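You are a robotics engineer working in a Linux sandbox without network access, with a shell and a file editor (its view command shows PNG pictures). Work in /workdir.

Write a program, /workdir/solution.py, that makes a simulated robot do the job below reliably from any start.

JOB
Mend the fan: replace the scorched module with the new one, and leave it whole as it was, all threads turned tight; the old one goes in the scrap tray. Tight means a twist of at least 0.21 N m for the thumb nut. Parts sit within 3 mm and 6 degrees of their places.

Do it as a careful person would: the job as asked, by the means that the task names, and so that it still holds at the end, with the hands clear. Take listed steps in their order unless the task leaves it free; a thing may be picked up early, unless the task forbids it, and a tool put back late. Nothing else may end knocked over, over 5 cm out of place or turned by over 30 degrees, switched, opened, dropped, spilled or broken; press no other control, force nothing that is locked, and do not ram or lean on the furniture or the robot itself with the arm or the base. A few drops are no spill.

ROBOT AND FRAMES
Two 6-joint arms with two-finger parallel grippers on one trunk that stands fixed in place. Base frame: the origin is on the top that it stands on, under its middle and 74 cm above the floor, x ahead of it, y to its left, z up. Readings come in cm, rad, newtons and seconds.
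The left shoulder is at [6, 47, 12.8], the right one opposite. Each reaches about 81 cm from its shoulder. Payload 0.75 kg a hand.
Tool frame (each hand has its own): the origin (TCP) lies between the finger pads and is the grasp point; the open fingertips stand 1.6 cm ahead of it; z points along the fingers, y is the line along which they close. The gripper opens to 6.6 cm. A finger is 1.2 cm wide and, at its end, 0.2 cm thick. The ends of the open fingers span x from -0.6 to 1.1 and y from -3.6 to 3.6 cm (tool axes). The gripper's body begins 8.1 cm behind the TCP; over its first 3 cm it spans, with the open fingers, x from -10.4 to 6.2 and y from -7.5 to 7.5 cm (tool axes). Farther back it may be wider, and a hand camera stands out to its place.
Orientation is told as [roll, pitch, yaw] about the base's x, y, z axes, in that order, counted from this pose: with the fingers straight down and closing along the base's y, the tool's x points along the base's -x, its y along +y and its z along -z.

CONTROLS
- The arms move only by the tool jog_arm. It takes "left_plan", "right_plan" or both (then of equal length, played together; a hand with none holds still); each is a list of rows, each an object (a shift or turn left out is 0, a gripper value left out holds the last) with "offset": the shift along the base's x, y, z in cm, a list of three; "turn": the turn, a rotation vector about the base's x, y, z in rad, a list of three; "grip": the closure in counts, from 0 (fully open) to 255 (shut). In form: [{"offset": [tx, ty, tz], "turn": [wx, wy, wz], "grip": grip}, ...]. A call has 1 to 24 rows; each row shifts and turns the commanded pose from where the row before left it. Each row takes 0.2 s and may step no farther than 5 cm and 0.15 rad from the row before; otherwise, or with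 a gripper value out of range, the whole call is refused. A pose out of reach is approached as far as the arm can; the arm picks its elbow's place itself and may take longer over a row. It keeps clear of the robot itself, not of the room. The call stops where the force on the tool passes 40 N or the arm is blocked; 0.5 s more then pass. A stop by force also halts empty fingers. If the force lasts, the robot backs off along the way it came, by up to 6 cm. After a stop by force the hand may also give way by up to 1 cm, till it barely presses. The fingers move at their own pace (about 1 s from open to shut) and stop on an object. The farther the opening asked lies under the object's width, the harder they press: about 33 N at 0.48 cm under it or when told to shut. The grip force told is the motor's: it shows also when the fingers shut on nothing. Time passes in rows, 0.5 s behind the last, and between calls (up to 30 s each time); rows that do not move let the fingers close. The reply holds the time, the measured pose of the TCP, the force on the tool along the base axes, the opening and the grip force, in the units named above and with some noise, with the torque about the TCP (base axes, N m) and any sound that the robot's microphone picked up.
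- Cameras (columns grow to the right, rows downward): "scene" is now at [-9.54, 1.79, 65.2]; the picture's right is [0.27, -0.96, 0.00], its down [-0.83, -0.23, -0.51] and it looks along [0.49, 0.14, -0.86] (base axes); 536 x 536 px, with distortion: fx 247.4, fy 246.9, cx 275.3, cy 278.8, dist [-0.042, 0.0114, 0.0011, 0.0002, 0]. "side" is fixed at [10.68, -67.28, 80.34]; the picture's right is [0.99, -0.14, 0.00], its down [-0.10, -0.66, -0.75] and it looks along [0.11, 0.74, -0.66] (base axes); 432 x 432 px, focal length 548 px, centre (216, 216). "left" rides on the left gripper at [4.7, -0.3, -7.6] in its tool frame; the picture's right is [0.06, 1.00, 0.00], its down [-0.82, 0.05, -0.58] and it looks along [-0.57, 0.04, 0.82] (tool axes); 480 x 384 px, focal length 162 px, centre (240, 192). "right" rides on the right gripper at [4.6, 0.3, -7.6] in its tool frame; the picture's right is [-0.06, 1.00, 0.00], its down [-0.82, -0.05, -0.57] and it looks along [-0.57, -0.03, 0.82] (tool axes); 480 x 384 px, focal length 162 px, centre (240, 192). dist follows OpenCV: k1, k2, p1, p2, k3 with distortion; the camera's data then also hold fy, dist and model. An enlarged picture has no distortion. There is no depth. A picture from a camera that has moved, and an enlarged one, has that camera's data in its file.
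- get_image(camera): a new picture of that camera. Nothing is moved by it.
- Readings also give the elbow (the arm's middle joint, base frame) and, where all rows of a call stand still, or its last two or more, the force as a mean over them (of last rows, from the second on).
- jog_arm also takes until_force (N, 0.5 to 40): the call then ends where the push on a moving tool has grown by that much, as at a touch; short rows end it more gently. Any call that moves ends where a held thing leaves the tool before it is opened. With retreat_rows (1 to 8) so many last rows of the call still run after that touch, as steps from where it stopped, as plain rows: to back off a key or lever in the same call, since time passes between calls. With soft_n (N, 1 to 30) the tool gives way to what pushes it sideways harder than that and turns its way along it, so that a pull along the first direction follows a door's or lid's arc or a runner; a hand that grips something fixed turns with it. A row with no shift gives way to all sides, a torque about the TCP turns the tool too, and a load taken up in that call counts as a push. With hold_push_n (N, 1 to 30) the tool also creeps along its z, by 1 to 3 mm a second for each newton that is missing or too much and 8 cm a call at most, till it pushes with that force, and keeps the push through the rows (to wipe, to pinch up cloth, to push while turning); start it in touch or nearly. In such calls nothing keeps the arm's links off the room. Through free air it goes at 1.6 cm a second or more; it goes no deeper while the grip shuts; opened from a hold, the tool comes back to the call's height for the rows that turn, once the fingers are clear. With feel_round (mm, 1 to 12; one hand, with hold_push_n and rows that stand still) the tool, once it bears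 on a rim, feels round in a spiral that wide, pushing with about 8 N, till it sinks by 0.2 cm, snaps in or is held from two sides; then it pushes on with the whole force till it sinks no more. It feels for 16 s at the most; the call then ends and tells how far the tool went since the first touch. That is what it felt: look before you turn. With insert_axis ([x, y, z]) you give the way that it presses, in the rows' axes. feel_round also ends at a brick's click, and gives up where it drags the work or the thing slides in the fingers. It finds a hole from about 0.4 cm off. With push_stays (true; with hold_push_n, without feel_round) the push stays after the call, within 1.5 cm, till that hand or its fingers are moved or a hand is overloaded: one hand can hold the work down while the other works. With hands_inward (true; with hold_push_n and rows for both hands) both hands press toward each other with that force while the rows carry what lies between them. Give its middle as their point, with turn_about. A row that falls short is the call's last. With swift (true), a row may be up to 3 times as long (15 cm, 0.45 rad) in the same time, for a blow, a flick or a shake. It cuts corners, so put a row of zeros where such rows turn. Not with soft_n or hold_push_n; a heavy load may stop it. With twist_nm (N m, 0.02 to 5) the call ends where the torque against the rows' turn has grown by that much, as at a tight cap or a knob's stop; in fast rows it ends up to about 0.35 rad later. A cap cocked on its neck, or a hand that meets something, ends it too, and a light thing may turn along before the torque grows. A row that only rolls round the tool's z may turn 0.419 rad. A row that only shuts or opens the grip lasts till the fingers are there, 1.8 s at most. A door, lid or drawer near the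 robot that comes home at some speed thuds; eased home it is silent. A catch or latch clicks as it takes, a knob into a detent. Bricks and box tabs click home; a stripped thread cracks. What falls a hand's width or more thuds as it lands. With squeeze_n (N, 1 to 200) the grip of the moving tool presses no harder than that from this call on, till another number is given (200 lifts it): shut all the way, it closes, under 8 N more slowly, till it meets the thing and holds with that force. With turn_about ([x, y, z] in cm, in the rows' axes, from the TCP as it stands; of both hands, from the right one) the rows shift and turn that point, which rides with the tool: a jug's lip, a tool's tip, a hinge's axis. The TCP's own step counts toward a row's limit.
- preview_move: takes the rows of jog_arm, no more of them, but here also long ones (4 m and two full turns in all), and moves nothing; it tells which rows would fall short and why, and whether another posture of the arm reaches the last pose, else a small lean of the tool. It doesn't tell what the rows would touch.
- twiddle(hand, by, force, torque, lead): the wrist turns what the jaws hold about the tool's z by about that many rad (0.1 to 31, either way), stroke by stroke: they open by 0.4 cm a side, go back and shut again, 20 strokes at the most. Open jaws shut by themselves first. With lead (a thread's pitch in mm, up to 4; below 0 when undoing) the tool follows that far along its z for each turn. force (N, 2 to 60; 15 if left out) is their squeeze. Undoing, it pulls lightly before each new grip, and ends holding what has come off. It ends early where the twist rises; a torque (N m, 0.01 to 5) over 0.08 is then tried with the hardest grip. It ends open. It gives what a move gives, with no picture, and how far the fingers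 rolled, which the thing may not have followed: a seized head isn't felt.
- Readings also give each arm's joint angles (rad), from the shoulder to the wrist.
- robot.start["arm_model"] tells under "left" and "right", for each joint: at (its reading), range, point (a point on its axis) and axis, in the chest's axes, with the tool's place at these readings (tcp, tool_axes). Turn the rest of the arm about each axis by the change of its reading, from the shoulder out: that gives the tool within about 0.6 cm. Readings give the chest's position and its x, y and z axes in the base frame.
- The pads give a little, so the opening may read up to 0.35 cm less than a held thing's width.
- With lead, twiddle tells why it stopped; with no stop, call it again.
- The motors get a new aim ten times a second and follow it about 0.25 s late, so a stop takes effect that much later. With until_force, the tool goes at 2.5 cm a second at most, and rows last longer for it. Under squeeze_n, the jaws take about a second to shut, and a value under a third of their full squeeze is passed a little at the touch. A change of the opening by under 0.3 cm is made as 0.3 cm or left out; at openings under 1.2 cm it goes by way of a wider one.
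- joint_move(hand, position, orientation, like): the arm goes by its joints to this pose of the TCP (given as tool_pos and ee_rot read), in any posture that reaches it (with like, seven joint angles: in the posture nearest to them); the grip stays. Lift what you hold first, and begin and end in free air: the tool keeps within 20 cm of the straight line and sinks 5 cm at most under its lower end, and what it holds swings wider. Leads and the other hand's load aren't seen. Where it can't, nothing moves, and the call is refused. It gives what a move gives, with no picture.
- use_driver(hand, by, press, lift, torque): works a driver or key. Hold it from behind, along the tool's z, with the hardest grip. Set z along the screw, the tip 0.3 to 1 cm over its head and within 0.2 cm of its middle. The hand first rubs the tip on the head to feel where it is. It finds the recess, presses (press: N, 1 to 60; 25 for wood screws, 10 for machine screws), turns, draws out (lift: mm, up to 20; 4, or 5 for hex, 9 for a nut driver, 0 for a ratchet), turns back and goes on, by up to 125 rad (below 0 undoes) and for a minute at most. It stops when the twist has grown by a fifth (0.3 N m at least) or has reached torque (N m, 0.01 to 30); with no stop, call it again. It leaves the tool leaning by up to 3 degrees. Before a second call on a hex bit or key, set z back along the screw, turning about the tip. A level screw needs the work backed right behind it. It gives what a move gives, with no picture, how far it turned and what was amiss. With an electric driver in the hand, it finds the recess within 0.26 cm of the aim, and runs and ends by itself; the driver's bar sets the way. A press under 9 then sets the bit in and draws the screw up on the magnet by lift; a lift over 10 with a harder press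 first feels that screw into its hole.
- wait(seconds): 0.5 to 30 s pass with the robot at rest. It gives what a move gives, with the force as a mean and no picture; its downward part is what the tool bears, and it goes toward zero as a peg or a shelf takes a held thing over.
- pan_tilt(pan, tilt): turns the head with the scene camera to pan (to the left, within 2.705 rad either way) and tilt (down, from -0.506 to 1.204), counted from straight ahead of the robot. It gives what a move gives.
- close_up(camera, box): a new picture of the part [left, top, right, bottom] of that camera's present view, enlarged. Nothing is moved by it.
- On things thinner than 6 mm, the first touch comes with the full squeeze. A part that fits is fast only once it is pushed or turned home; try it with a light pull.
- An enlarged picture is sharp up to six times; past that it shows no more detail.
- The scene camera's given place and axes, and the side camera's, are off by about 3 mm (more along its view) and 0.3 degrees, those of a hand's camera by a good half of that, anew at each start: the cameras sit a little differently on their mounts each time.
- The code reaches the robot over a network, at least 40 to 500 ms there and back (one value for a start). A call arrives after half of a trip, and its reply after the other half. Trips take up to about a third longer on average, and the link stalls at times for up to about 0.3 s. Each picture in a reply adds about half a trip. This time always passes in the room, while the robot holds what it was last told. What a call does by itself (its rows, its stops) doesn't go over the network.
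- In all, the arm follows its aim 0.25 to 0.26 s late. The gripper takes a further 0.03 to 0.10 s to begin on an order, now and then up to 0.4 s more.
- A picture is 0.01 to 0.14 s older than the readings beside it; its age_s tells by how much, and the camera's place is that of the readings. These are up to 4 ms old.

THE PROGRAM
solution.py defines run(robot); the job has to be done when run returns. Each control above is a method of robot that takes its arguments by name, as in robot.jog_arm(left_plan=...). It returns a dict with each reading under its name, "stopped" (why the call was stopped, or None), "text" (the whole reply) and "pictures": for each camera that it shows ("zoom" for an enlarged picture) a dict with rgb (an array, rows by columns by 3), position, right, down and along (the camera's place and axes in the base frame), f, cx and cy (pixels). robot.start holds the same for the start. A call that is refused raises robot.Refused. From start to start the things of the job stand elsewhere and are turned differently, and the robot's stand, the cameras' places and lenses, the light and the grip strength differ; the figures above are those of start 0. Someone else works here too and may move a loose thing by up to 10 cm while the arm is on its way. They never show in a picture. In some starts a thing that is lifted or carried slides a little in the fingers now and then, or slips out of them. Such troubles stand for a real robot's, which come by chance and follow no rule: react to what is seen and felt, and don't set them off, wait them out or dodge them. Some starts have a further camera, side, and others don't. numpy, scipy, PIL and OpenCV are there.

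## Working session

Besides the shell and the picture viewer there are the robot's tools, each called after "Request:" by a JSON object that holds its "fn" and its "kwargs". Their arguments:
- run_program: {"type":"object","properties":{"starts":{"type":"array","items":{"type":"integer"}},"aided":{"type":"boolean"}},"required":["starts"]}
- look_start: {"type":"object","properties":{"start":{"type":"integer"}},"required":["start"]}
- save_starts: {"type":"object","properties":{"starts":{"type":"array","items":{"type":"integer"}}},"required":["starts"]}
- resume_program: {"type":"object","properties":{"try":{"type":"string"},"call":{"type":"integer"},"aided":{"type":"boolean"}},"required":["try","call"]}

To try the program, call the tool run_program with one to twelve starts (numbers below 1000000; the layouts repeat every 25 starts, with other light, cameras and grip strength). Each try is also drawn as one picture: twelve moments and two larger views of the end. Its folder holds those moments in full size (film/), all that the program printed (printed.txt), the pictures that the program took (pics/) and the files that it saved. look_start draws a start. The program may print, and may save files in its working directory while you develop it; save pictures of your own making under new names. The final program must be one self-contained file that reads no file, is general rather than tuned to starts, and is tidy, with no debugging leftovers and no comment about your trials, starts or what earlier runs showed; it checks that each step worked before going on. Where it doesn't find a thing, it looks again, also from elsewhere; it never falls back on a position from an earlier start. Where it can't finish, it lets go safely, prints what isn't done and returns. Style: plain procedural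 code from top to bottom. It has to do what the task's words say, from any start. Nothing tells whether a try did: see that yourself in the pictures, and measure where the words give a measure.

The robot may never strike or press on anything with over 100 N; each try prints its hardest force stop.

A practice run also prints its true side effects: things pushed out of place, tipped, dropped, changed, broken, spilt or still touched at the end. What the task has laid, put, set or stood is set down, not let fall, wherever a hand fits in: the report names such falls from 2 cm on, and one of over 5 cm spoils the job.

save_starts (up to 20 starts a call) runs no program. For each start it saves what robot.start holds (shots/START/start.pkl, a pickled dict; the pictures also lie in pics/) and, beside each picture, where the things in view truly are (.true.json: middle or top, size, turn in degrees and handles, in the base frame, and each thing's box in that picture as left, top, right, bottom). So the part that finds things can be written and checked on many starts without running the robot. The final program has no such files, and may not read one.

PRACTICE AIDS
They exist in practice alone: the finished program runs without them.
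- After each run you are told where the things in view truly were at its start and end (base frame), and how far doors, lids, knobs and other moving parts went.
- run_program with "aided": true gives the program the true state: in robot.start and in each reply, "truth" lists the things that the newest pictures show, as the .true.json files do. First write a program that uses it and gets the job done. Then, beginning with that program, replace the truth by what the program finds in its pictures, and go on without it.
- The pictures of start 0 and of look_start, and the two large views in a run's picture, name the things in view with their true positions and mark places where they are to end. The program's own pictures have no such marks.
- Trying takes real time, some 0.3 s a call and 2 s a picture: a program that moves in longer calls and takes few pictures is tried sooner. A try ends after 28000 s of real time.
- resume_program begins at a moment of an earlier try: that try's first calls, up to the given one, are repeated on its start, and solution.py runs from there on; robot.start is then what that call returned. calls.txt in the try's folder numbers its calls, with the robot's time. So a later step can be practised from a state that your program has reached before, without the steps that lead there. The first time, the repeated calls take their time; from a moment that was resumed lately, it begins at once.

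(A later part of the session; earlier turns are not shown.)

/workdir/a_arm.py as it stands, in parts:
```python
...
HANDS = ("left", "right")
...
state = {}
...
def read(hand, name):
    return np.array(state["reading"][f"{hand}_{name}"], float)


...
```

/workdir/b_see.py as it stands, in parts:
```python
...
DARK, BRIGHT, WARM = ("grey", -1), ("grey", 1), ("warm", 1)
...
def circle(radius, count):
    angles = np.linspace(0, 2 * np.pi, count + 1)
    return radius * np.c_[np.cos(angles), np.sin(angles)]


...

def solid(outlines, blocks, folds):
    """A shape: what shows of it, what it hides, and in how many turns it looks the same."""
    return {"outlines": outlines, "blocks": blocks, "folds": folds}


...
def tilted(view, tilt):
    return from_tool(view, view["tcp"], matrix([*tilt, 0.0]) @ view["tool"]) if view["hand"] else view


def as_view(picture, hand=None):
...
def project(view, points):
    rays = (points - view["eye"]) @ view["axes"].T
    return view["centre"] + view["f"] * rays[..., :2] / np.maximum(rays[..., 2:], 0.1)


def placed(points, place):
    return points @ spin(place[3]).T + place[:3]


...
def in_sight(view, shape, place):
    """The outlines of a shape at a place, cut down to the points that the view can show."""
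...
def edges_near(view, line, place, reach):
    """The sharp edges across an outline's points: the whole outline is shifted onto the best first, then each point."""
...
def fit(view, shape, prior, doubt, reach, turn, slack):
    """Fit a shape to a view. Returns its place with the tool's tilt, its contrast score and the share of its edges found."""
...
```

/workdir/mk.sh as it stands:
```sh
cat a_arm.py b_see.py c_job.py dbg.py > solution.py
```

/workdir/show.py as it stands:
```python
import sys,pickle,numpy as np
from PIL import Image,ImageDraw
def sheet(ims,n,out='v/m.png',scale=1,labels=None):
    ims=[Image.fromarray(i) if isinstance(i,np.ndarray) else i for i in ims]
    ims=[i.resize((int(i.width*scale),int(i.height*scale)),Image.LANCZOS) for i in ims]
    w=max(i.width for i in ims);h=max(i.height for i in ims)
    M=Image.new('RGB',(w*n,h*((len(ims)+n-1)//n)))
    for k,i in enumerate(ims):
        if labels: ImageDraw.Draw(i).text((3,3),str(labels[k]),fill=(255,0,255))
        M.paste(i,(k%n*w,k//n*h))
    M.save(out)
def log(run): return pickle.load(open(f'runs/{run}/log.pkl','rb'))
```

```bash
cd /workdir && cut -c1-210 runs/016_start0/trace.txt | grep -v set_grip | head -150
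```

```text
   0    0.0  > find fan
   3    1.3  < find [30.95 17.48  0.    4.44]
   3    1.3  > find new module
   6    3.2  < find [13.38  6.2   0.    1.08]
   6    3.2  > find scrap tray
   9    4.9  < find [13.2  28.82  0.    0.6 ]
   9    4.9  > calibrate fan
  13   10.1   fit#0 2 at [ 0.02 -0.07  0.04] d(mm) [ 0.19 -0.66  0.37] dyaw 0.1 tilt [0. 0.] sc 0.91 sh 0.98
  17   14.5   fit#1 4 at [31.03 17.72 -0.02] d(mm) [ 0.81  2.44 -0.15] dyaw 1.4 tilt [-2.46  2.66] sc 0.96 sh 0.81
  25   21.7   fit#2 4 at [31.06 17.7   0.19] d(mm) [ 0.29 -0.14  2.03] dyaw 0.1 tilt [0.31 0.23] sc 0.98 sh 0.93
  33   28.9   fit#3 4 at [31.04 17.72  0.17] d(mm) [-0.23  0.13 -0.16] dyaw -0.2 tilt [0.21 0.29] sc 0.95 sh 0.88
  42   38.8   fit#4 4 at [31.09 17.79  0.07] d(mm) [ 0.57  0.72 -0.98] dyaw 0.2 tilt [-0.1  -0.05] sc 0.99 sh 0.89
  42   38.8  < calibrate wrist [ 3.49 -0.03 -0.24] mount [0.39 1.12 0.2 ] [0.21 0.2  0.  ]
  42   38.8  > unscrew fan thumb nut
  49   51.8    fit#5 4 at [31.05 17.68  0.11] d(mm) [ 0.1  -0.78  0.32] dyaw -0.1 tilt [-0.13  0.01] sc 0.92 sh 0.85
  53   54.6    fit#6 4 at [31.04 17.65  0.16] d(mm) [-0.13 -0.31  0.55] dyaw 0.1 tilt [-0.11  0.02] sc 0.91 sh 0.94
  60   61.3   < grip_nut tcp [31.02 17.64 13.55] F [ 0.3 -1.1 -0.4] Tz 0.02 foot=[30.6, 17.6, 6.1]/-104.0 nut=[30.6, 17.6, 12.0]/-104.0
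  63   66.4   < turn_pressed False q6 -1.46 tcp [31.05 17.58 13.55] F [-0.4  1.1  3. ] Tz -0.07
  70   76.0    fit#7 4 at [31.07 17.57  0.15] d(mm) [ 0.3  -0.83 -0.1 ] dyaw 0.2 tilt [-0.12 -0.02] sc 0.93 sh 0.90
  77   82.3   < grip_nut tcp [31.04 17.54 13.6 ] F [ 4.8 -5.8  0.2] Tz 0.03 foot=[30.6, 17.5, 6.1]/-103.0 nut=[30.6, 17.5, 12.1]/-164.0
  87   94.8    fit#8 4 at [31.18 17.52  0.44] d(mm) [ 1.12 -0.46  2.86] dyaw 0.2 tilt [0.02 0.14] sc 0.90 sh 0.40
  94  101.2   < grip_nut tcp [31.17 17.55 14.02] F [-5.   4.4  0. ] Tz 0.01 foot=[30.5, 17.5, 6.1]/-103.0 nut=[30.5, 17.5, 12.2]/136.0
 100  110.3    fit#9 4 at [31.23 17.21  0.32] d(mm) [ 0.45 -3.09 -1.16] dyaw 2.6 tilt [-0.06  0.24] sc 0.93 sh 0.41
 103  113.4   < grip_nut tcp [31.19 17.21 13.85] F [ 0.2 -1.3  4.7] Tz 0.02 foot=[30.7, 17.2, 6.1]/-101.0 nut=[30.7, 17.2, 12.2]/75.0
 108  121.8    fit#10 4 at [31.4  17.05  0.48] d(mm) [ 1.68 -1.61  1.61] dyaw -1.1 tilt [-0.05  0.16] sc 0.93 sh 0.45
 115  128.3   < grip_nut tcp [31.44 17.09 14.22] F [ 5.8 -6.7 -0.2] Tz 0.02 foot=[30.7, 17.1, 6.1]/-101.0 nut=[30.7, 17.1, 12.3]/15.0
 122  138.3    fit#11 4 at [31.74 17.58  0.57] d(mm) [3.49 5.27 0.9 ] dyaw 11.8 tilt [-0.13  0.02] sc 0.93 sh 0.42
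 129  144.9   < grip_nut tcp [31.73 17.73 14.17] F [-0.4  0.1  1.1] Tz -0.02 foot=[31.0, 17.7, 6.1]/-90.0 nut=[31.0, 17.7, 12.4]/-45.0
 139  157.8    fit#12 4 at [31.58 17.96  0.14] d(mm) [-1.65  3.84 -4.32] dyaw 3.5 tilt [-0.14 -0.01] sc 0.94 sh 0.73
 146  164.1   < grip_nut tcp [31.56 17.92 13.85] F [ 5.6 -5.9  0.1] Tz -0.03 foot=[31.2, 17.8, 6.1]/-86.0 nut=[31.2, 17.8, 12.5]/-107.0
 155  175.9    fit#13 4 at [31.77 17.9   0.45] d(mm) [ 1.9  -0.63  3.1 ] dyaw -1.3 tilt [0.02 0.13] sc 0.94 sh 0.36
 155  175.9    > find fan
 161  187.4    < find [31.33 17.96  0.    4.8 ]
 168  200.0    fit#14 4 at [31.74 17.88  0.41] d(mm) [ 4.13 -0.87  4.05] dyaw -3.8 tilt [-0.09  0.15] sc 0.92 sh 0.38
 168  200.0    > find fan
 174  211.3    < find [31.38 17.96  0.    4.8 ]
 181  224.2    fit#15 4 at [31.57 17.89  0.16] d(mm) [ 1.88 -0.73  1.61] dyaw -2.0 tilt [-0.14  0.01] sc 0.93 sh 0.78
 188  230.5   < grip_nut tcp [31.73 17.78 14.29] F [ 3.9 -5.7 -0.1] Tz 0.05 foot=[31.1, 17.8, 6.1]/-86.0 nut=[31.1, 17.8, 12.6]/-169.0
 193  237.1   < slide left 0.06 side [0.4 0.4] tcp [31.76 17.6  15.24] F [ 1.4  0.4 -5.8] Tz 0.0
 194  237.1   fit#16 3 at [31.67 17.93  0.21] d(mm) [1.01 0.4  0.5 ] dyaw 1.6 tilt [ 0.01 -0.05] sc 0.98 sh 0.83
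 194  237.1  < unscrew foot=[31.2, 17.8, 6.1]/-85.0 head=[29.5, 17.6, 9.0]/-85.0 nut=[31.3, 17.7, 13.5]/130.0 new=[13.4, 6.2, 1.7]/-118.0 sco=[31.2, 17.8, 6.5]/-85.0
 200  247.4  < free_spot [41.79 31.45  0.   -1.98]
 200  247.4  > set_down
 203  255.4   > check_hold
 204  255.4    fit#17 1 at [ 0.25  0.02 -2.3 ] d(mm) [ 2.52  0.24 -1.99] dyaw 0.0 tilt [-0.   -0.62] sc 1.00 sh 1.00
 208  259.0   < slide left 0.01 side [ 0.53 -0.16] tcp [41.92 31.67  3.21] F [ 9.8 -3.9 -4.4] Tz 0.07
 215  264.8   < slide left 1.26 side [0.53 0.74] tcp [41.92 31.76  2.36] F [1.5 1.3 9.6] Tz -0.03
 219  268.3   < slide left 0.09 side [0.6 1.3] tcp [41.77 31.62  5.37] F [ 0.1  0.  -5.8] Tz 0.07
 219  268.3  < set_down foot=[31.2, 17.8, 6.1]/-85.0 head=[29.5, 17.6, 9.0]/-85.0 nut=[41.7, 31.6, 0.8]/-76.0 new=[13.4, 6.2, 1.7]/-118.0 sco=[31.2, 17.8, 6.5]/-85.0
 219  268.3  > take fan head fan
 226  279.5   fit#18 3 at [31.7  17.95  0.11] d(mm) [ 1.3   0.54 -0.5 ] dyaw 1.5 tilt [-0.12 -0.05] sc 0.90 sh 0.87
 229  281.6   fit#19 3 at [31.65 17.87  0.16] d(mm) [-0.5  -0.8   0.46] dyaw -0.1 tilt [-0.11  0.04] sc 0.98 sh 0.95
 234  285.2   fit#20 3 at [31.64 17.83  0.18] d(mm) [-0.1  -0.36  0.27] dyaw -0.2 tilt [-0.05  0.04] sc 0.88 sh 0.87
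 248  297.9   < slide left 0.07 side [1.03 0.1 ] tcp [31.74 17.84 17.11] F [-1.1  1.9 -6.4] Tz -0.05
 248  297.9  < take foot=[31.2, 17.7, 6.1]/-85.0 head=[29.5, 17.6, 15.1]/-86.0 nut=[41.7, 31.6, 0.8]/-76.0 new=[13.4, 6.2, 1.7]/-118.0 sco=[31.1, 17.7, 6.5]/-85.0
 253  304.1  < free_spot [34.32 38.91  0.   -1.85]
 253  304.1  > set_down
 256  309.0   > check_hold
 257  309.0    fit#21 2 at [-0.04  0.   -4.08] d(mm) [-0.41  0.04 -0.76] dyaw -0.1 tilt [-0.    0.01] sc 0.98 sh 0.93
 262  313.4   < slide left 0.05 side [-1.52  1.11] tcp [34.21 39.01  5.03] F [ 1.4 -1.  -8.2] Tz -0.06
 269  319.1   < slide left 1.21 side [ 0.28 -0.39] tcp [34.39 38.86  4.09] F [-2.2 -1.3  6.8] Tz -0.01
 273  322.7   < slide left 0.00 side [-1.1  0.4] tcp [34.31 39.04  7.04] F [ 1.   0.8 -5.8] Tz -0.05
 273  322.7  < set_down foot=[31.2, 17.7, 6.1]/-85.0 head=[32.5, 39.2, 2.2]/-105.0 nut=[41.7, 31.6, 0.8]/-76.0 new=[13.4, 6.2, 1.7]/-118.0 sco=[31.1, 17.7, 6.5]/-85.0
 273  322.7  > take scorched module fan
 279  329.6   fit#22 2 at [31.58 17.84  0.21] d(mm) [-0.59  0.13  0.23] dyaw -0.3 tilt [-0.11  0.04] sc 0.94 sh 0.76
 282  331.8   fit#23 2 at [31.51 17.76  0.25] d(mm) [-0.73 -0.83  0.39] dyaw 0.0 tilt [-0.04  0.07] sc 0.95 sh 0.88
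 287  335.3   fit#24 2 at [31.48 17.69  0.27] d(mm) [-0.22 -0.7   0.29] dyaw 0.1 tilt [0.02 0.13] sc 0.94 sh 0.87
 303  350.1   < slide left 0.00 side [-0.24  0.1 ] tcp [31.46 17.7  14.52] F [ 0.1 -0.3  2.7] Tz 0.02
 303  350.1  < take foot=[31.1, 17.7, 6.1]/-85.0 head=[32.5, 39.2, 2.2]/-105.0 nut=[41.7, 31.6, 0.8]/-76.0 new=[13.4, 6.2, 1.7]/-118.0 sco=[31.1, 17.6, 13.3]/-86.0
 303  350.1  > check_hold
 304  350.1   fit#25 1 at [-0.07  0.02 -1.29] d(mm) [-0.73  0.18 -0.43] dyaw 0.3 tilt [0.01 0.7 ] sc 0.91 sh 1.00
 313  359.6  fit#26 2 at [14.16 28.88  0.21] d(mm) [9.55 0.51 2.1 ] dyaw -1.3 tilt [-0.  0.] sc 0.65 sh 0.98
 320  364.8  fit#27 2 at [14.13 28.91  0.23] d(mm) [-0.29  0.35  0.23] dyaw -0.0 tilt [-0. -0.] sc 0.70 sh 0.98
 320  364.8  > set_down
 321  366.3   > check_hold
 322  366.3    fit#28 1 at [-0.07  0.01 -1.31] d(mm) [ 0.03 -0.04 -0.16] dyaw -0.0 tilt [0.02 0.69] sc 0.92 sh 1.00
 325  369.0   < slide left 0.00 side [-0.33 -0.44] tcp [14.12 28.8   3.14] F [ 0.8 -0.1  3.9] Tz 0.07
 332  374.7   < slide left 1.11 side [ 1.37 -0.24] tcp [14.29 28.82  2.15] F [ 3.7  4.  13. ] Tz -0.06
 338  379.9   < slide left 0.10 side [-0.3  0.6] tcp [14.18 28.89  5.07] F [-1.  -0.3  3.1] Tz -0.07
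 338  379.9  < set_down foot=[31.1, 17.7, 6.1]/-85.0 head=[32.5, 39.2, 2.2]/-105.0 nut=[41.7, 31.6, 0.8]/-76.0 new=[13.4, 6.2, 1.7]/-118.0 sco=[13.1, 28.7, 0.7]/-56.0
 338  379.9  > take new module new module
 344  386.8   fit#29 2 at [13.69  6.    0.61] d(mm) [ 3.15 -1.97  6.11] dyaw -0.8 tilt [0.01 0.01] sc 0.95 sh 1.00
 346  388.1   fit#30 2 at [13.63  5.92  0.58] d(mm) [-0.64 -0.8  -0.27] dyaw 0.0 tilt [0.01 0.01] sc 0.96 sh 1.00
 353  393.3   fit#31 2 at [13.58  5.89  0.56] d(mm) [-0.45 -0.3  -0.2 ] dyaw 0.0 tilt [0.02 0.02] sc 0.95 sh 1.00
 360  400.2   < slide left 0.06 side [0.49 0.17] tcp [13.63  5.91  4.65] F [ 0.8 -1.8 -6.4] Tz 0.02
 360  400.2  < take foot=[31.1, 17.7, 6.1]/-85.0 head=[32.5, 39.2, 2.2]/-105.0 nut=[41.7, 31.6, 0.8]/-76.0 new=[13.4, 6.2, 3.1]/-119.0 sco=[13.1, 28.7, 0.7]/-56.0
 360  400.2  > put_on_stud fan
 366  409.0   fit#32 1 at [31.35 18.    0.87] d(mm) [-1.35  3.06  5.93] dyaw -5.2 tilt [-0. -0.] sc 1.00 sh 0.39
 366  409.0   > find fan
 371  415.9   < find [30.93 17.56  0.    4.82]
 379  425.9   fit#33 1 at [31.39 18.    0.43] d(mm) [4.57 4.35 4.27] dyaw -6.3 tilt [-0.  0.] sc 1.00 sh 0.33
 379  425.9   > find fan
 384  432.5   < find [30.98 17.69  0.    4.77]
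 391  441.5   fit#34 1 at [31.49 18.    0.37] d(mm) [5.1  3.14 3.74] dyaw -3.5 tilt [-0.  0.] sc 1.00 sh 0.28
 391  441.5   > find fan
 396  448.1   < find [30.78 17.56  0.    4.82]
 404  458.1   fit#35 1 at [31.55 18.03  0.26] d(mm) [7.69 4.66 2.62] dyaw -7.3 tilt [-0.  0.] sc 1.00 sh 0.28
 404  458.1   > find fan
 409  464.8   < find [30.88 17.69  0.    4.77]
 417  474.9   fit#36 1 at [31.49 18.09  0.24] d(mm) [6.11 4.02 2.36] dyaw -5.0 tilt [-0. -0.] sc 1.00 sh 0.30
 417  474.9   > find fan
 422  481.5   < find [30.93 17.56  0.    4.82]
 430  491.3   fit#37 1 at [31.52 18.    0.24] d(mm) [5.84 4.39 2.42] dyaw -6.2 tilt [-0.  0.] sc 1.00 sh 0.30
 430  491.3   > find fan
 435  497.9   < find [30.98 17.69  0.    4.77]
 443  507.9   fit#38 1 at [31.5  18.01  0.33] d(mm) [5.2  3.23 3.35] dyaw -3.9 tilt [-0.  0.] sc 1.00 sh 0.36
 443  507.9   > find fan
 448  514.7   < find [31.16 17.81  0.    4.77]
 456  525.0   fit#39 1 at [31.54 18.    0.44] d(mm) [3.78 1.86 4.42] dyaw -3.7 tilt [-0.  0.] sc 1.00 sh 0.39
 456  525.0   > find fan
 461  531.8   < find [30.91 17.56  0.    4.82]
 468  540.8   fit#40 1 at [31.5  18.15  0.16] d(mm) [5.91 5.86 1.63] dyaw -7.4 tilt [-0. -0.] sc 1.00 sh 0.32
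 468  540.8   > find fan
 473  547.4   < find [30.96 17.69  0.    4.77]
 479  555.6   fit#41 1 at [31.45 18.06  0.25] d(mm) [4.94 3.66 2.47] dyaw -5.2 tilt [-0.  0.] sc 1.00 sh 0.28
 479  555.6   > find fan
 484  562.2   < find [30.76 17.56  0.    4.82]
 490  570.3   fit#42 1 at [31.57 17.94  0.38] d(mm) [8.06 3.76 3.84] dyaw -5.6 tilt [-0.  0.] sc 1.00 sh 0.28
 490  570.3   > find fan
 495  576.9   < find [30.86 17.69  0.    4.77]
 503  586.8   fit#43 1 at [31.51 18.    0.39] d(mm) [6.5  3.15 3.93] dyaw -3.8 tilt [-0.  0.] sc 1.00 sh 0.36
 503  586.8   > find fan
 508  593.6   < find [31.28 17.81  0.    4.77]
 515  602.7   fit#44 1 at [31.54 17.85  0.14] d(mm) [2.56 0.31 1.38] dyaw 1.0 tilt [0. 0.] sc 1.00 sh 0.81
 515  602.7   > check_hold
 516  602.7    fit#45 1 at [ 0.04  0.01 -1.35] d(mm) [ 0.36  0.12 -1.01] dyaw 0.2 tilt [0.01 0.6 ] sc 0.85 sh 0.94
 523  608.1   fit#46 1 at [31.44 18.03  0.42] d(mm) [-0.97  1.85  2.81] dyaw -5.7 tilt [ 0. -0.] sc 1.00 sh 0.34
 523  608.1   > find fan
 528  614.8   < find [30.99 17.67  0.    4.77]
 536  624.7   fit#47 1 at [31.44 17.91  0.46] d(mm) [4.49 2.39 4.6 ] dyaw -2.3 tilt [-0. -0.] sc 1.00 sh 0.38
 536  624.7   > find fan
 541  631.5   < find [31.16 17.8   0.    4.77]
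 547  639.8   fit#48 1 at [31.49 17.9   0.53] d(mm) [3.23 1.05 5.34] dyaw -2.5 tilt [-0.  0.] sc 1.00 sh 0.33
 547  639.8   > find fan
 552  646.6   < find [30.91 17.3   0.    4.82]
 560  656.8   fit#49 1 at [31.58 17.95  0.3 ] d(mm) [6.62 6.54 3.  ] dyaw -6.8 tilt [-0.  0.] sc 1.00 sh 0.33
 560  656.8   > find fan
 565  663.3   < find [31.01 17.72  0.    4.77]
 573  673.4   fit#50 1 at [31.5  18.07  0.03] d(mm) [4.85 3.46 0.31] dyaw -5.4 tilt [-0. -0.] sc 1.00 sh 0.31
 573  673.4   > find fan
 578  680.2   < find [30.81 17.72  0.    4.77]
 582  686.9   fit#51 1 at [31.49 17.95  0.39] d(mm) [6.79 2.25 3.91] dyaw -3.9 tilt [-0.  0.] sc 1.00 sh 0.33
 582  686.9   > find fan
 587  693.7   < find [30.91 17.72  0.    4.77]
 595  703.8   fit#52 1 at [31.44 17.98  0.26] d(mm) [5.3  2.62 2.63] dyaw -4.6 tilt [-0. -0.] sc 1.00 sh 0.36
 595  703.8   > find fan
 600  710.6   < find [31.09 17.72  0.    4.77]
 608  720.7   fit#53 1 at [31.47 17.98  0.23] d(mm) [3.75 2.6  2.28] dyaw -4.6 tilt [-0.  0.] sc 1.00 sh 0.36
 608  720.7   > find fan
 613  727.6   < find [30.89 17.72  0.    4.77]
```

```bash
cd /workdir && cat > off.py <<'E'
import pickle,time,types,os,glob
from show import *
exec(''.join(open(f).read() for f in ('a_arm.py','b_see.py','c_job.py')))
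np.set_printoptions(precision=2,suppress=True,linewidth=200)
_F={}
def fits(run):
    if run not in _F: _F[run]=pickle.load(open(f'runs/{run}/fits.pkl','rb'))
    return _F[run]
def load(run,i):
    f=fits(run)[i]
    rgb=np.array(Image.open(glob.glob(f'runs/{run}/pics/{f["n"]:03d}_*.png')[0]).convert('RGB'))
    for h in HANDS: state[h]={'mount':f['mount'][h]}
    v=as_view(dict(rgb=rgb,f=1,cx=0,cy=0,position=[0,0,0],right=[1,0,0],down=[0,1,0],along=[0,0,1])); v.update(f['view'])
    for line in f['shape']['outlines']: line['shade']={s:s for s in (DARK,BRIGHT,WARM)}[line['shade']]
    return v,f
def refit(v,f,shape=None): return fit(v,shape or f['shape'],f['prior'],f['doubt'],*f['args'])
def draw(view,shape,values,k=1):
    a=view['rgb']; im=cv2.resize((np.clip(a/np.percentile(a,92),0,1)**.75*235).astype(np.uint8),None,fx=k,fy=k,interpolation=cv2.INTER_CUBIC)
    v=tilted(view,values[4:])
    for line in in_sight(v,shape,values):
        if line['exact']:
            for p in edges_near(v,line,values,.1)[1]: cv2.circle(im,tuple(int(a) for a in np.round(p*k-.5)),2,(255,0,0),-1)
        for p in project(v,placed(line['points'],values)): cv2.circle(im,tuple(int(a) for a in np.round(p*k-.5)),1,(0,255,0),-1)
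    return im
def show(items,n=4,again=False,scale=1):
    ims=[];lab=[]
    for run,i in items:
        v,f=load(run,i); x,sc,sh=refit(v,f) if again else (f['values'],f['score'],f['share'])
        ims.append(draw(v,f['shape'],x)); lab.append(f'{run} #{i} sc {sc:.2f} sh {sh:.2f}')
    sheet(ims,n,labels=lab,scale=scale)
if __name__=='__main__':
    import sys
    items=[]
    for a in sys.argv[1:]:
        if '_' in a: run=a.replace('_','_start')
        else: items.append((run,int(a)))
    show(items,min(4,len(items)),scale=.9)
E
python off.py 016_0 8 9 11 21 22 24 32 46
```

```text
Traceback (most recent call last):
  File "/workdir/off.py", line 37, in <module>
    show(items,min(4,len(items)),scale=.9)
    ~~~~^^^^^^^^^^^^^^^^^^^^^^^^^^^^^^^^^^
  File "/workdir/off.py", line 28, in show
    v,f=load(run,i); x,sc,sh=refit(v,f) if again else (f['values'],f['score'],f['share'])
        ~~~~^^^^^^^
  File "/workdir/off.py", line 11, in load
    rgb=np.array(Image.open(glob.glob(f'runs/{run}/pics/{f["n"]:03d}_*.png')[0]).convert('RGB'))
                            ~~~~~~~~~~~~~~~~~~~~~~~~~~~~~~~~~~~~~~~~~~~~~~~~^^^
IndexError: list index out of range
```

View /workdir/v/m.png

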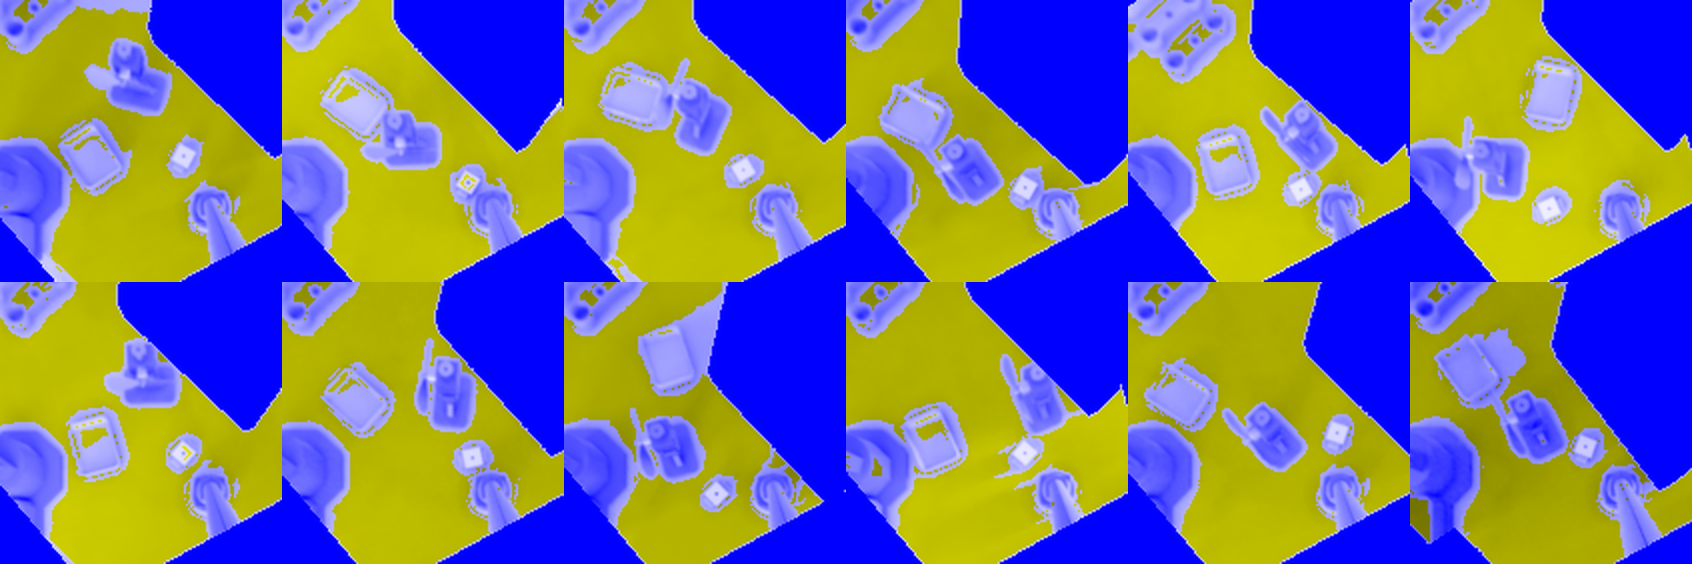

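```bash
cd /workdir && ls runs/016_start0/pics | head -30 | tr '\n' ' '; ls runs/016_start0/pics | wc -l; ls runs/016_start0/pics | tail -4; sed -n '10,18p' runs/016_start0/calls.txt
```

```text
000_left.json 000_left.png 000_right.json 000_right.png 000_scene.json 000_scene.png 000_side.json 000_side.png 002_scene.json 002_scene.png 003_zoom.json 003_zoom.png 005_scene.json 005_scene.png 006_zoom.json 006_zoom.png 008_scene.json 008_scene.png 009_zoom.json 009_zoom.png 014_zoom.json 014_zoom.png 018_zoom.json 018_zoom.png 028_zoom.json 028_zoom.png 037_zoom.json 037_zoom.png 048_zoom.json 048_zoom.png 260
722_scene.json
722_scene.png
723_zoom.json
723_zoom.png
10 7.7 s jog_arm
11 9.3 s jog_arm
12 10.1 s jog_arm
13 10.2 s close_up
14 12.8 s jog_arm
15 13.6 s jog_arm
16 14.5 s jog_arm
17 14.6 s close_up
18 16.6 s jog_arm
```

```bash
cd /workdir && ls && cat a_arm.py
```

```text
a_arm.py
b_see.py
c_job.py
dbg.py
exp.py
kin0.py
lib0.py
lib1.py
mk.sh
mont.py
off.py
old
pics
runs
shots
show.py
solution.py
start0
summ.py
t1.py
t2.py
t3.py
t4.py
t5.py
t6.py
tile.py
v
vis0.py
import cv2
import numpy as np
from scipy.ndimage import distance_transform_edt, gaussian_filter1d, map_coordinates, maximum_filter
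from scipy.optimize import least_squares
from scipy.spatial.transform import Rotation

HANDS = ("left", "right")
UP = np.array([0.0, 0.0, 1.0])
FINGERS_DOWN = np.diag([-1.0, 1.0, -1.0])
REAL_JOINTS = [0, 1, 3, 4, 5, 6]
FRICTION_BAND = np.array([2.6, 10.0, 7.0, 3.2, 4.0, 3.2]) * 1e-3
FULL_OPENING = 6.6

state = {}


class GiveUp(Exception):
    """The job cannot go on."""


# ---------------------------------------------------------------- geometry

def spin(angle):
    c, s = np.cos(angle), np.sin(angle)
    return np.array([[c, -s, 0.0], [s, c, 0.0], [0.0, 0.0, 1.0]])


def matrix(rotvec):
    return cv2.Rodrigues(np.array(rotvec, float))[0]


def rotvec(mat):
    return Rotation.from_matrix(mat).as_rotvec()


def wrap(angle, period=2 * np.pi):
    return (angle + period / 2) % period - period / 2


def orthonormal(mat):
    u, _, v = np.linalg.svd(np.array(mat, float))
    return u @ v


# ---------------------------------------------------------------- arms

def call(name, **arguments):
    reply = getattr(state["robot"], name)(**arguments)
    if "left_tool_pos" in reply:
        state["reading"] = reply
    return reply


def read(hand, name):
    return np.array(state["reading"][f"{hand}_{name}"], float)


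def tool_pose(hand):
    return read(hand, "tool_pos"), Rotation.from_euler("xyz", read(hand, "ee_rot")).as_matrix() @ FINGERS_DOWN


def forward(hand, q):
    """Tool position, tool axes and Jacobian at the joint angles q."""
    arm = state[hand]
    turn, shift, points, axes = np.eye(3), np.zeros(3), [], []
    for point, axis, angle in zip(arm["points"], arm["axes"], q - arm["at"]):
        points.append(turn @ point + shift)
        axes.append(turn @ axis)
        step = matrix(axis * angle)
        shift = shift + turn @ (point - step @ point)
        turn = turn @ step
    tcp = turn @ arm["tcp"] + shift
    axes = np.array(axes)
    return tcp, turn @ arm["tool_axes"], np.vstack([np.cross(axes, tcp - np.array(points)).T, axes.T])


def inverse(hand, position, axes):
    """Joint angles for a tool pose, or None where the arm cannot take it."""
    q = read(hand, "joint angles")[REAL_JOINTS]
    for _ in range(40):
        p, r, jacobian = forward(hand, q)
        step = np.linalg.lstsq(jacobian, np.r_[position - p, rotvec(axes @ r.T)], rcond=None)[0]
        q = q + step * min(1.0, 0.3 / max(np.abs(step).max(), 1e-9))
        if np.abs(step).max() < 1e-6:
            q[5] = wrap(q[5])
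            low, high = state[hand]["range"].T
            return q if (q > low - 0.01).all() and (q < high + 0.01).all() else None
    return None


def joints(hand):
    q = inverse(hand, *tool_pose(hand))
    return read(hand, "joint angles")[REAL_JOINTS] if q is None else q


def wrist_axes(hand, q):
    """The axes of the three wrist joints as columns; their zero errors turn the tool away from its reading."""
    return forward(hand, q)[2][3:, 3:]


def true_axes(hand, read_axes):
    return matrix(wrist_axes(hand, joints(hand)) @ state[hand]["wrist_error"]) @ read_axes


def set_up(robot):
    state.clear()
    state.update(robot=robot, reading=robot.start)
    chest = np.array(robot.start["chest position"], float)
    for hand in HANDS:
        model = robot.start["arm_model"][hand]
        axes = np.array(model["axis"], float)[REAL_JOINTS]
        position, tool_axes = tool_pose(hand)
        picture = robot.start["pictures"].get(hand) or call("get_image", camera=hand)["pictures"][hand]
        mount = (tool_axes.T @ (np.array(picture["position"]) - position),
                 orthonormal([picture["right"], picture["down"], picture["along"]]) @ tool_axes)
        state[hand] = {
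            "at": np.array(model["at"])[REAL_JOINTS],
            "range": np.array(model["range"])[REAL_JOINTS],
            "points": np.array(model["point"])[REAL_JOINTS] + chest,
            "axes": axes / np.linalg.norm(axes, axis=1)[:, None],
            "tcp": np.array(model["tcp"]) + chest,
            "tool_axes": orthonormal(np.array(model["tool_axes"]).T),
            "aim": (position + UP, spin(read(hand, "ee_rot")[2]) @ FINGERS_DOWN),
            "lean": np.zeros(6),
            "wrist_error": np.zeros(3),
            "told_mount": mount,
            "mount": mount,
            "lens": {"f": picture["f"], "centre": np.array([picture["cx"], picture["cy"]])},
            "held": None,
        }


def play(hand, rows, **options):
    """Run rows on one arm, keeping track of the commanded pose and of where each joint lies in its friction band."""
    arm = state[hand]
    before, aimed = joints(hand), inverse(hand, *arm["aim"])
    for first in range(0, len(rows), 24):
        batch = rows[first:first + 24]
        reply = call("jog_arm", **{f"{hand}_plan": batch}, **options)
        if reply["stopped"]:
            position, axes = tool_pose(hand)
            arm["aim"] = (position + 0.7 * UP, matrix(-0.011 * forward(hand, joints(hand))[2][3:, 1]) @ axes)
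            return reply
        for row in batch:
            arm["aim"] = (arm["aim"][0] + row.get("offset", 0.0), matrix(row.get("turn", [0, 0, 0])) @ arm["aim"][1])
    went, aimed_now = joints(hand) - before, inverse(hand, *arm["aim"])
    if aimed is not None and aimed_now is not None:
        slack = np.clip(arm["lean"] + (aimed_now - aimed - went) / FRICTION_BAND, -1, 1)
        arm["lean"] = np.where(np.abs(went) > 0.003, np.sign(went), slack)
    return reply


def move(hand, position, axes, pace=3.0, **options):
    """One straight move of the measured tool pose; joints that change direction are led through their friction band."""
    arm = state[hand]
    start_position, start_axes = arm["aim"]
    aimed, goal = inverse(hand, start_position, start_axes), inverse(hand, position, axes)
    if goal is None or aimed is None:
        raise GiveUp(f"the {hand} arm cannot reach {np.round(position, 1)}")
    change = goal - joints(hand)
    lean = np.where(np.abs(change) > 0.001, np.sign(change), arm["lean"])
    first = aimed + FRICTION_BAND * (lean - arm["lean"])
    ends = [forward(hand, q)[0] for q in (first, first + change)]
    count = int(np.ceil(max(np.linalg.norm(ends[1] - ends[0]) / pace, np.abs(change[[0, 5]]).sum() / 0.11, 1.0)))
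    rows, p, r = [], start_position, start_axes
    for share in np.arange(1, count + 1) / count:
        next_p, next_r = ends[0] + share * (ends[1] - ends[0]), forward(hand, first + share * change)[1]
        rows.append({"offset": (next_p - p).tolist(), "turn": rotvec(next_r @ r.T).tolist()})
        p, r = next_p, next_r
    return play(hand, rows, **options)


def settle(hand, position, axes, within=0.07, pace=3.0, tries=6):
    """Move, then correct until the readings are at the pose."""
    for _ in range(tries):
        p, r = tool_pose(hand)
        off = position - p
        if np.hypot(*off[:2]) < within and abs(off[2]) < 2 * within and np.linalg.norm(rotvec(axes @ r.T)) < 0.12 * within:
            return True
        if move(hand, position, axes, pace)["stopped"]:
            return False
    return False
```

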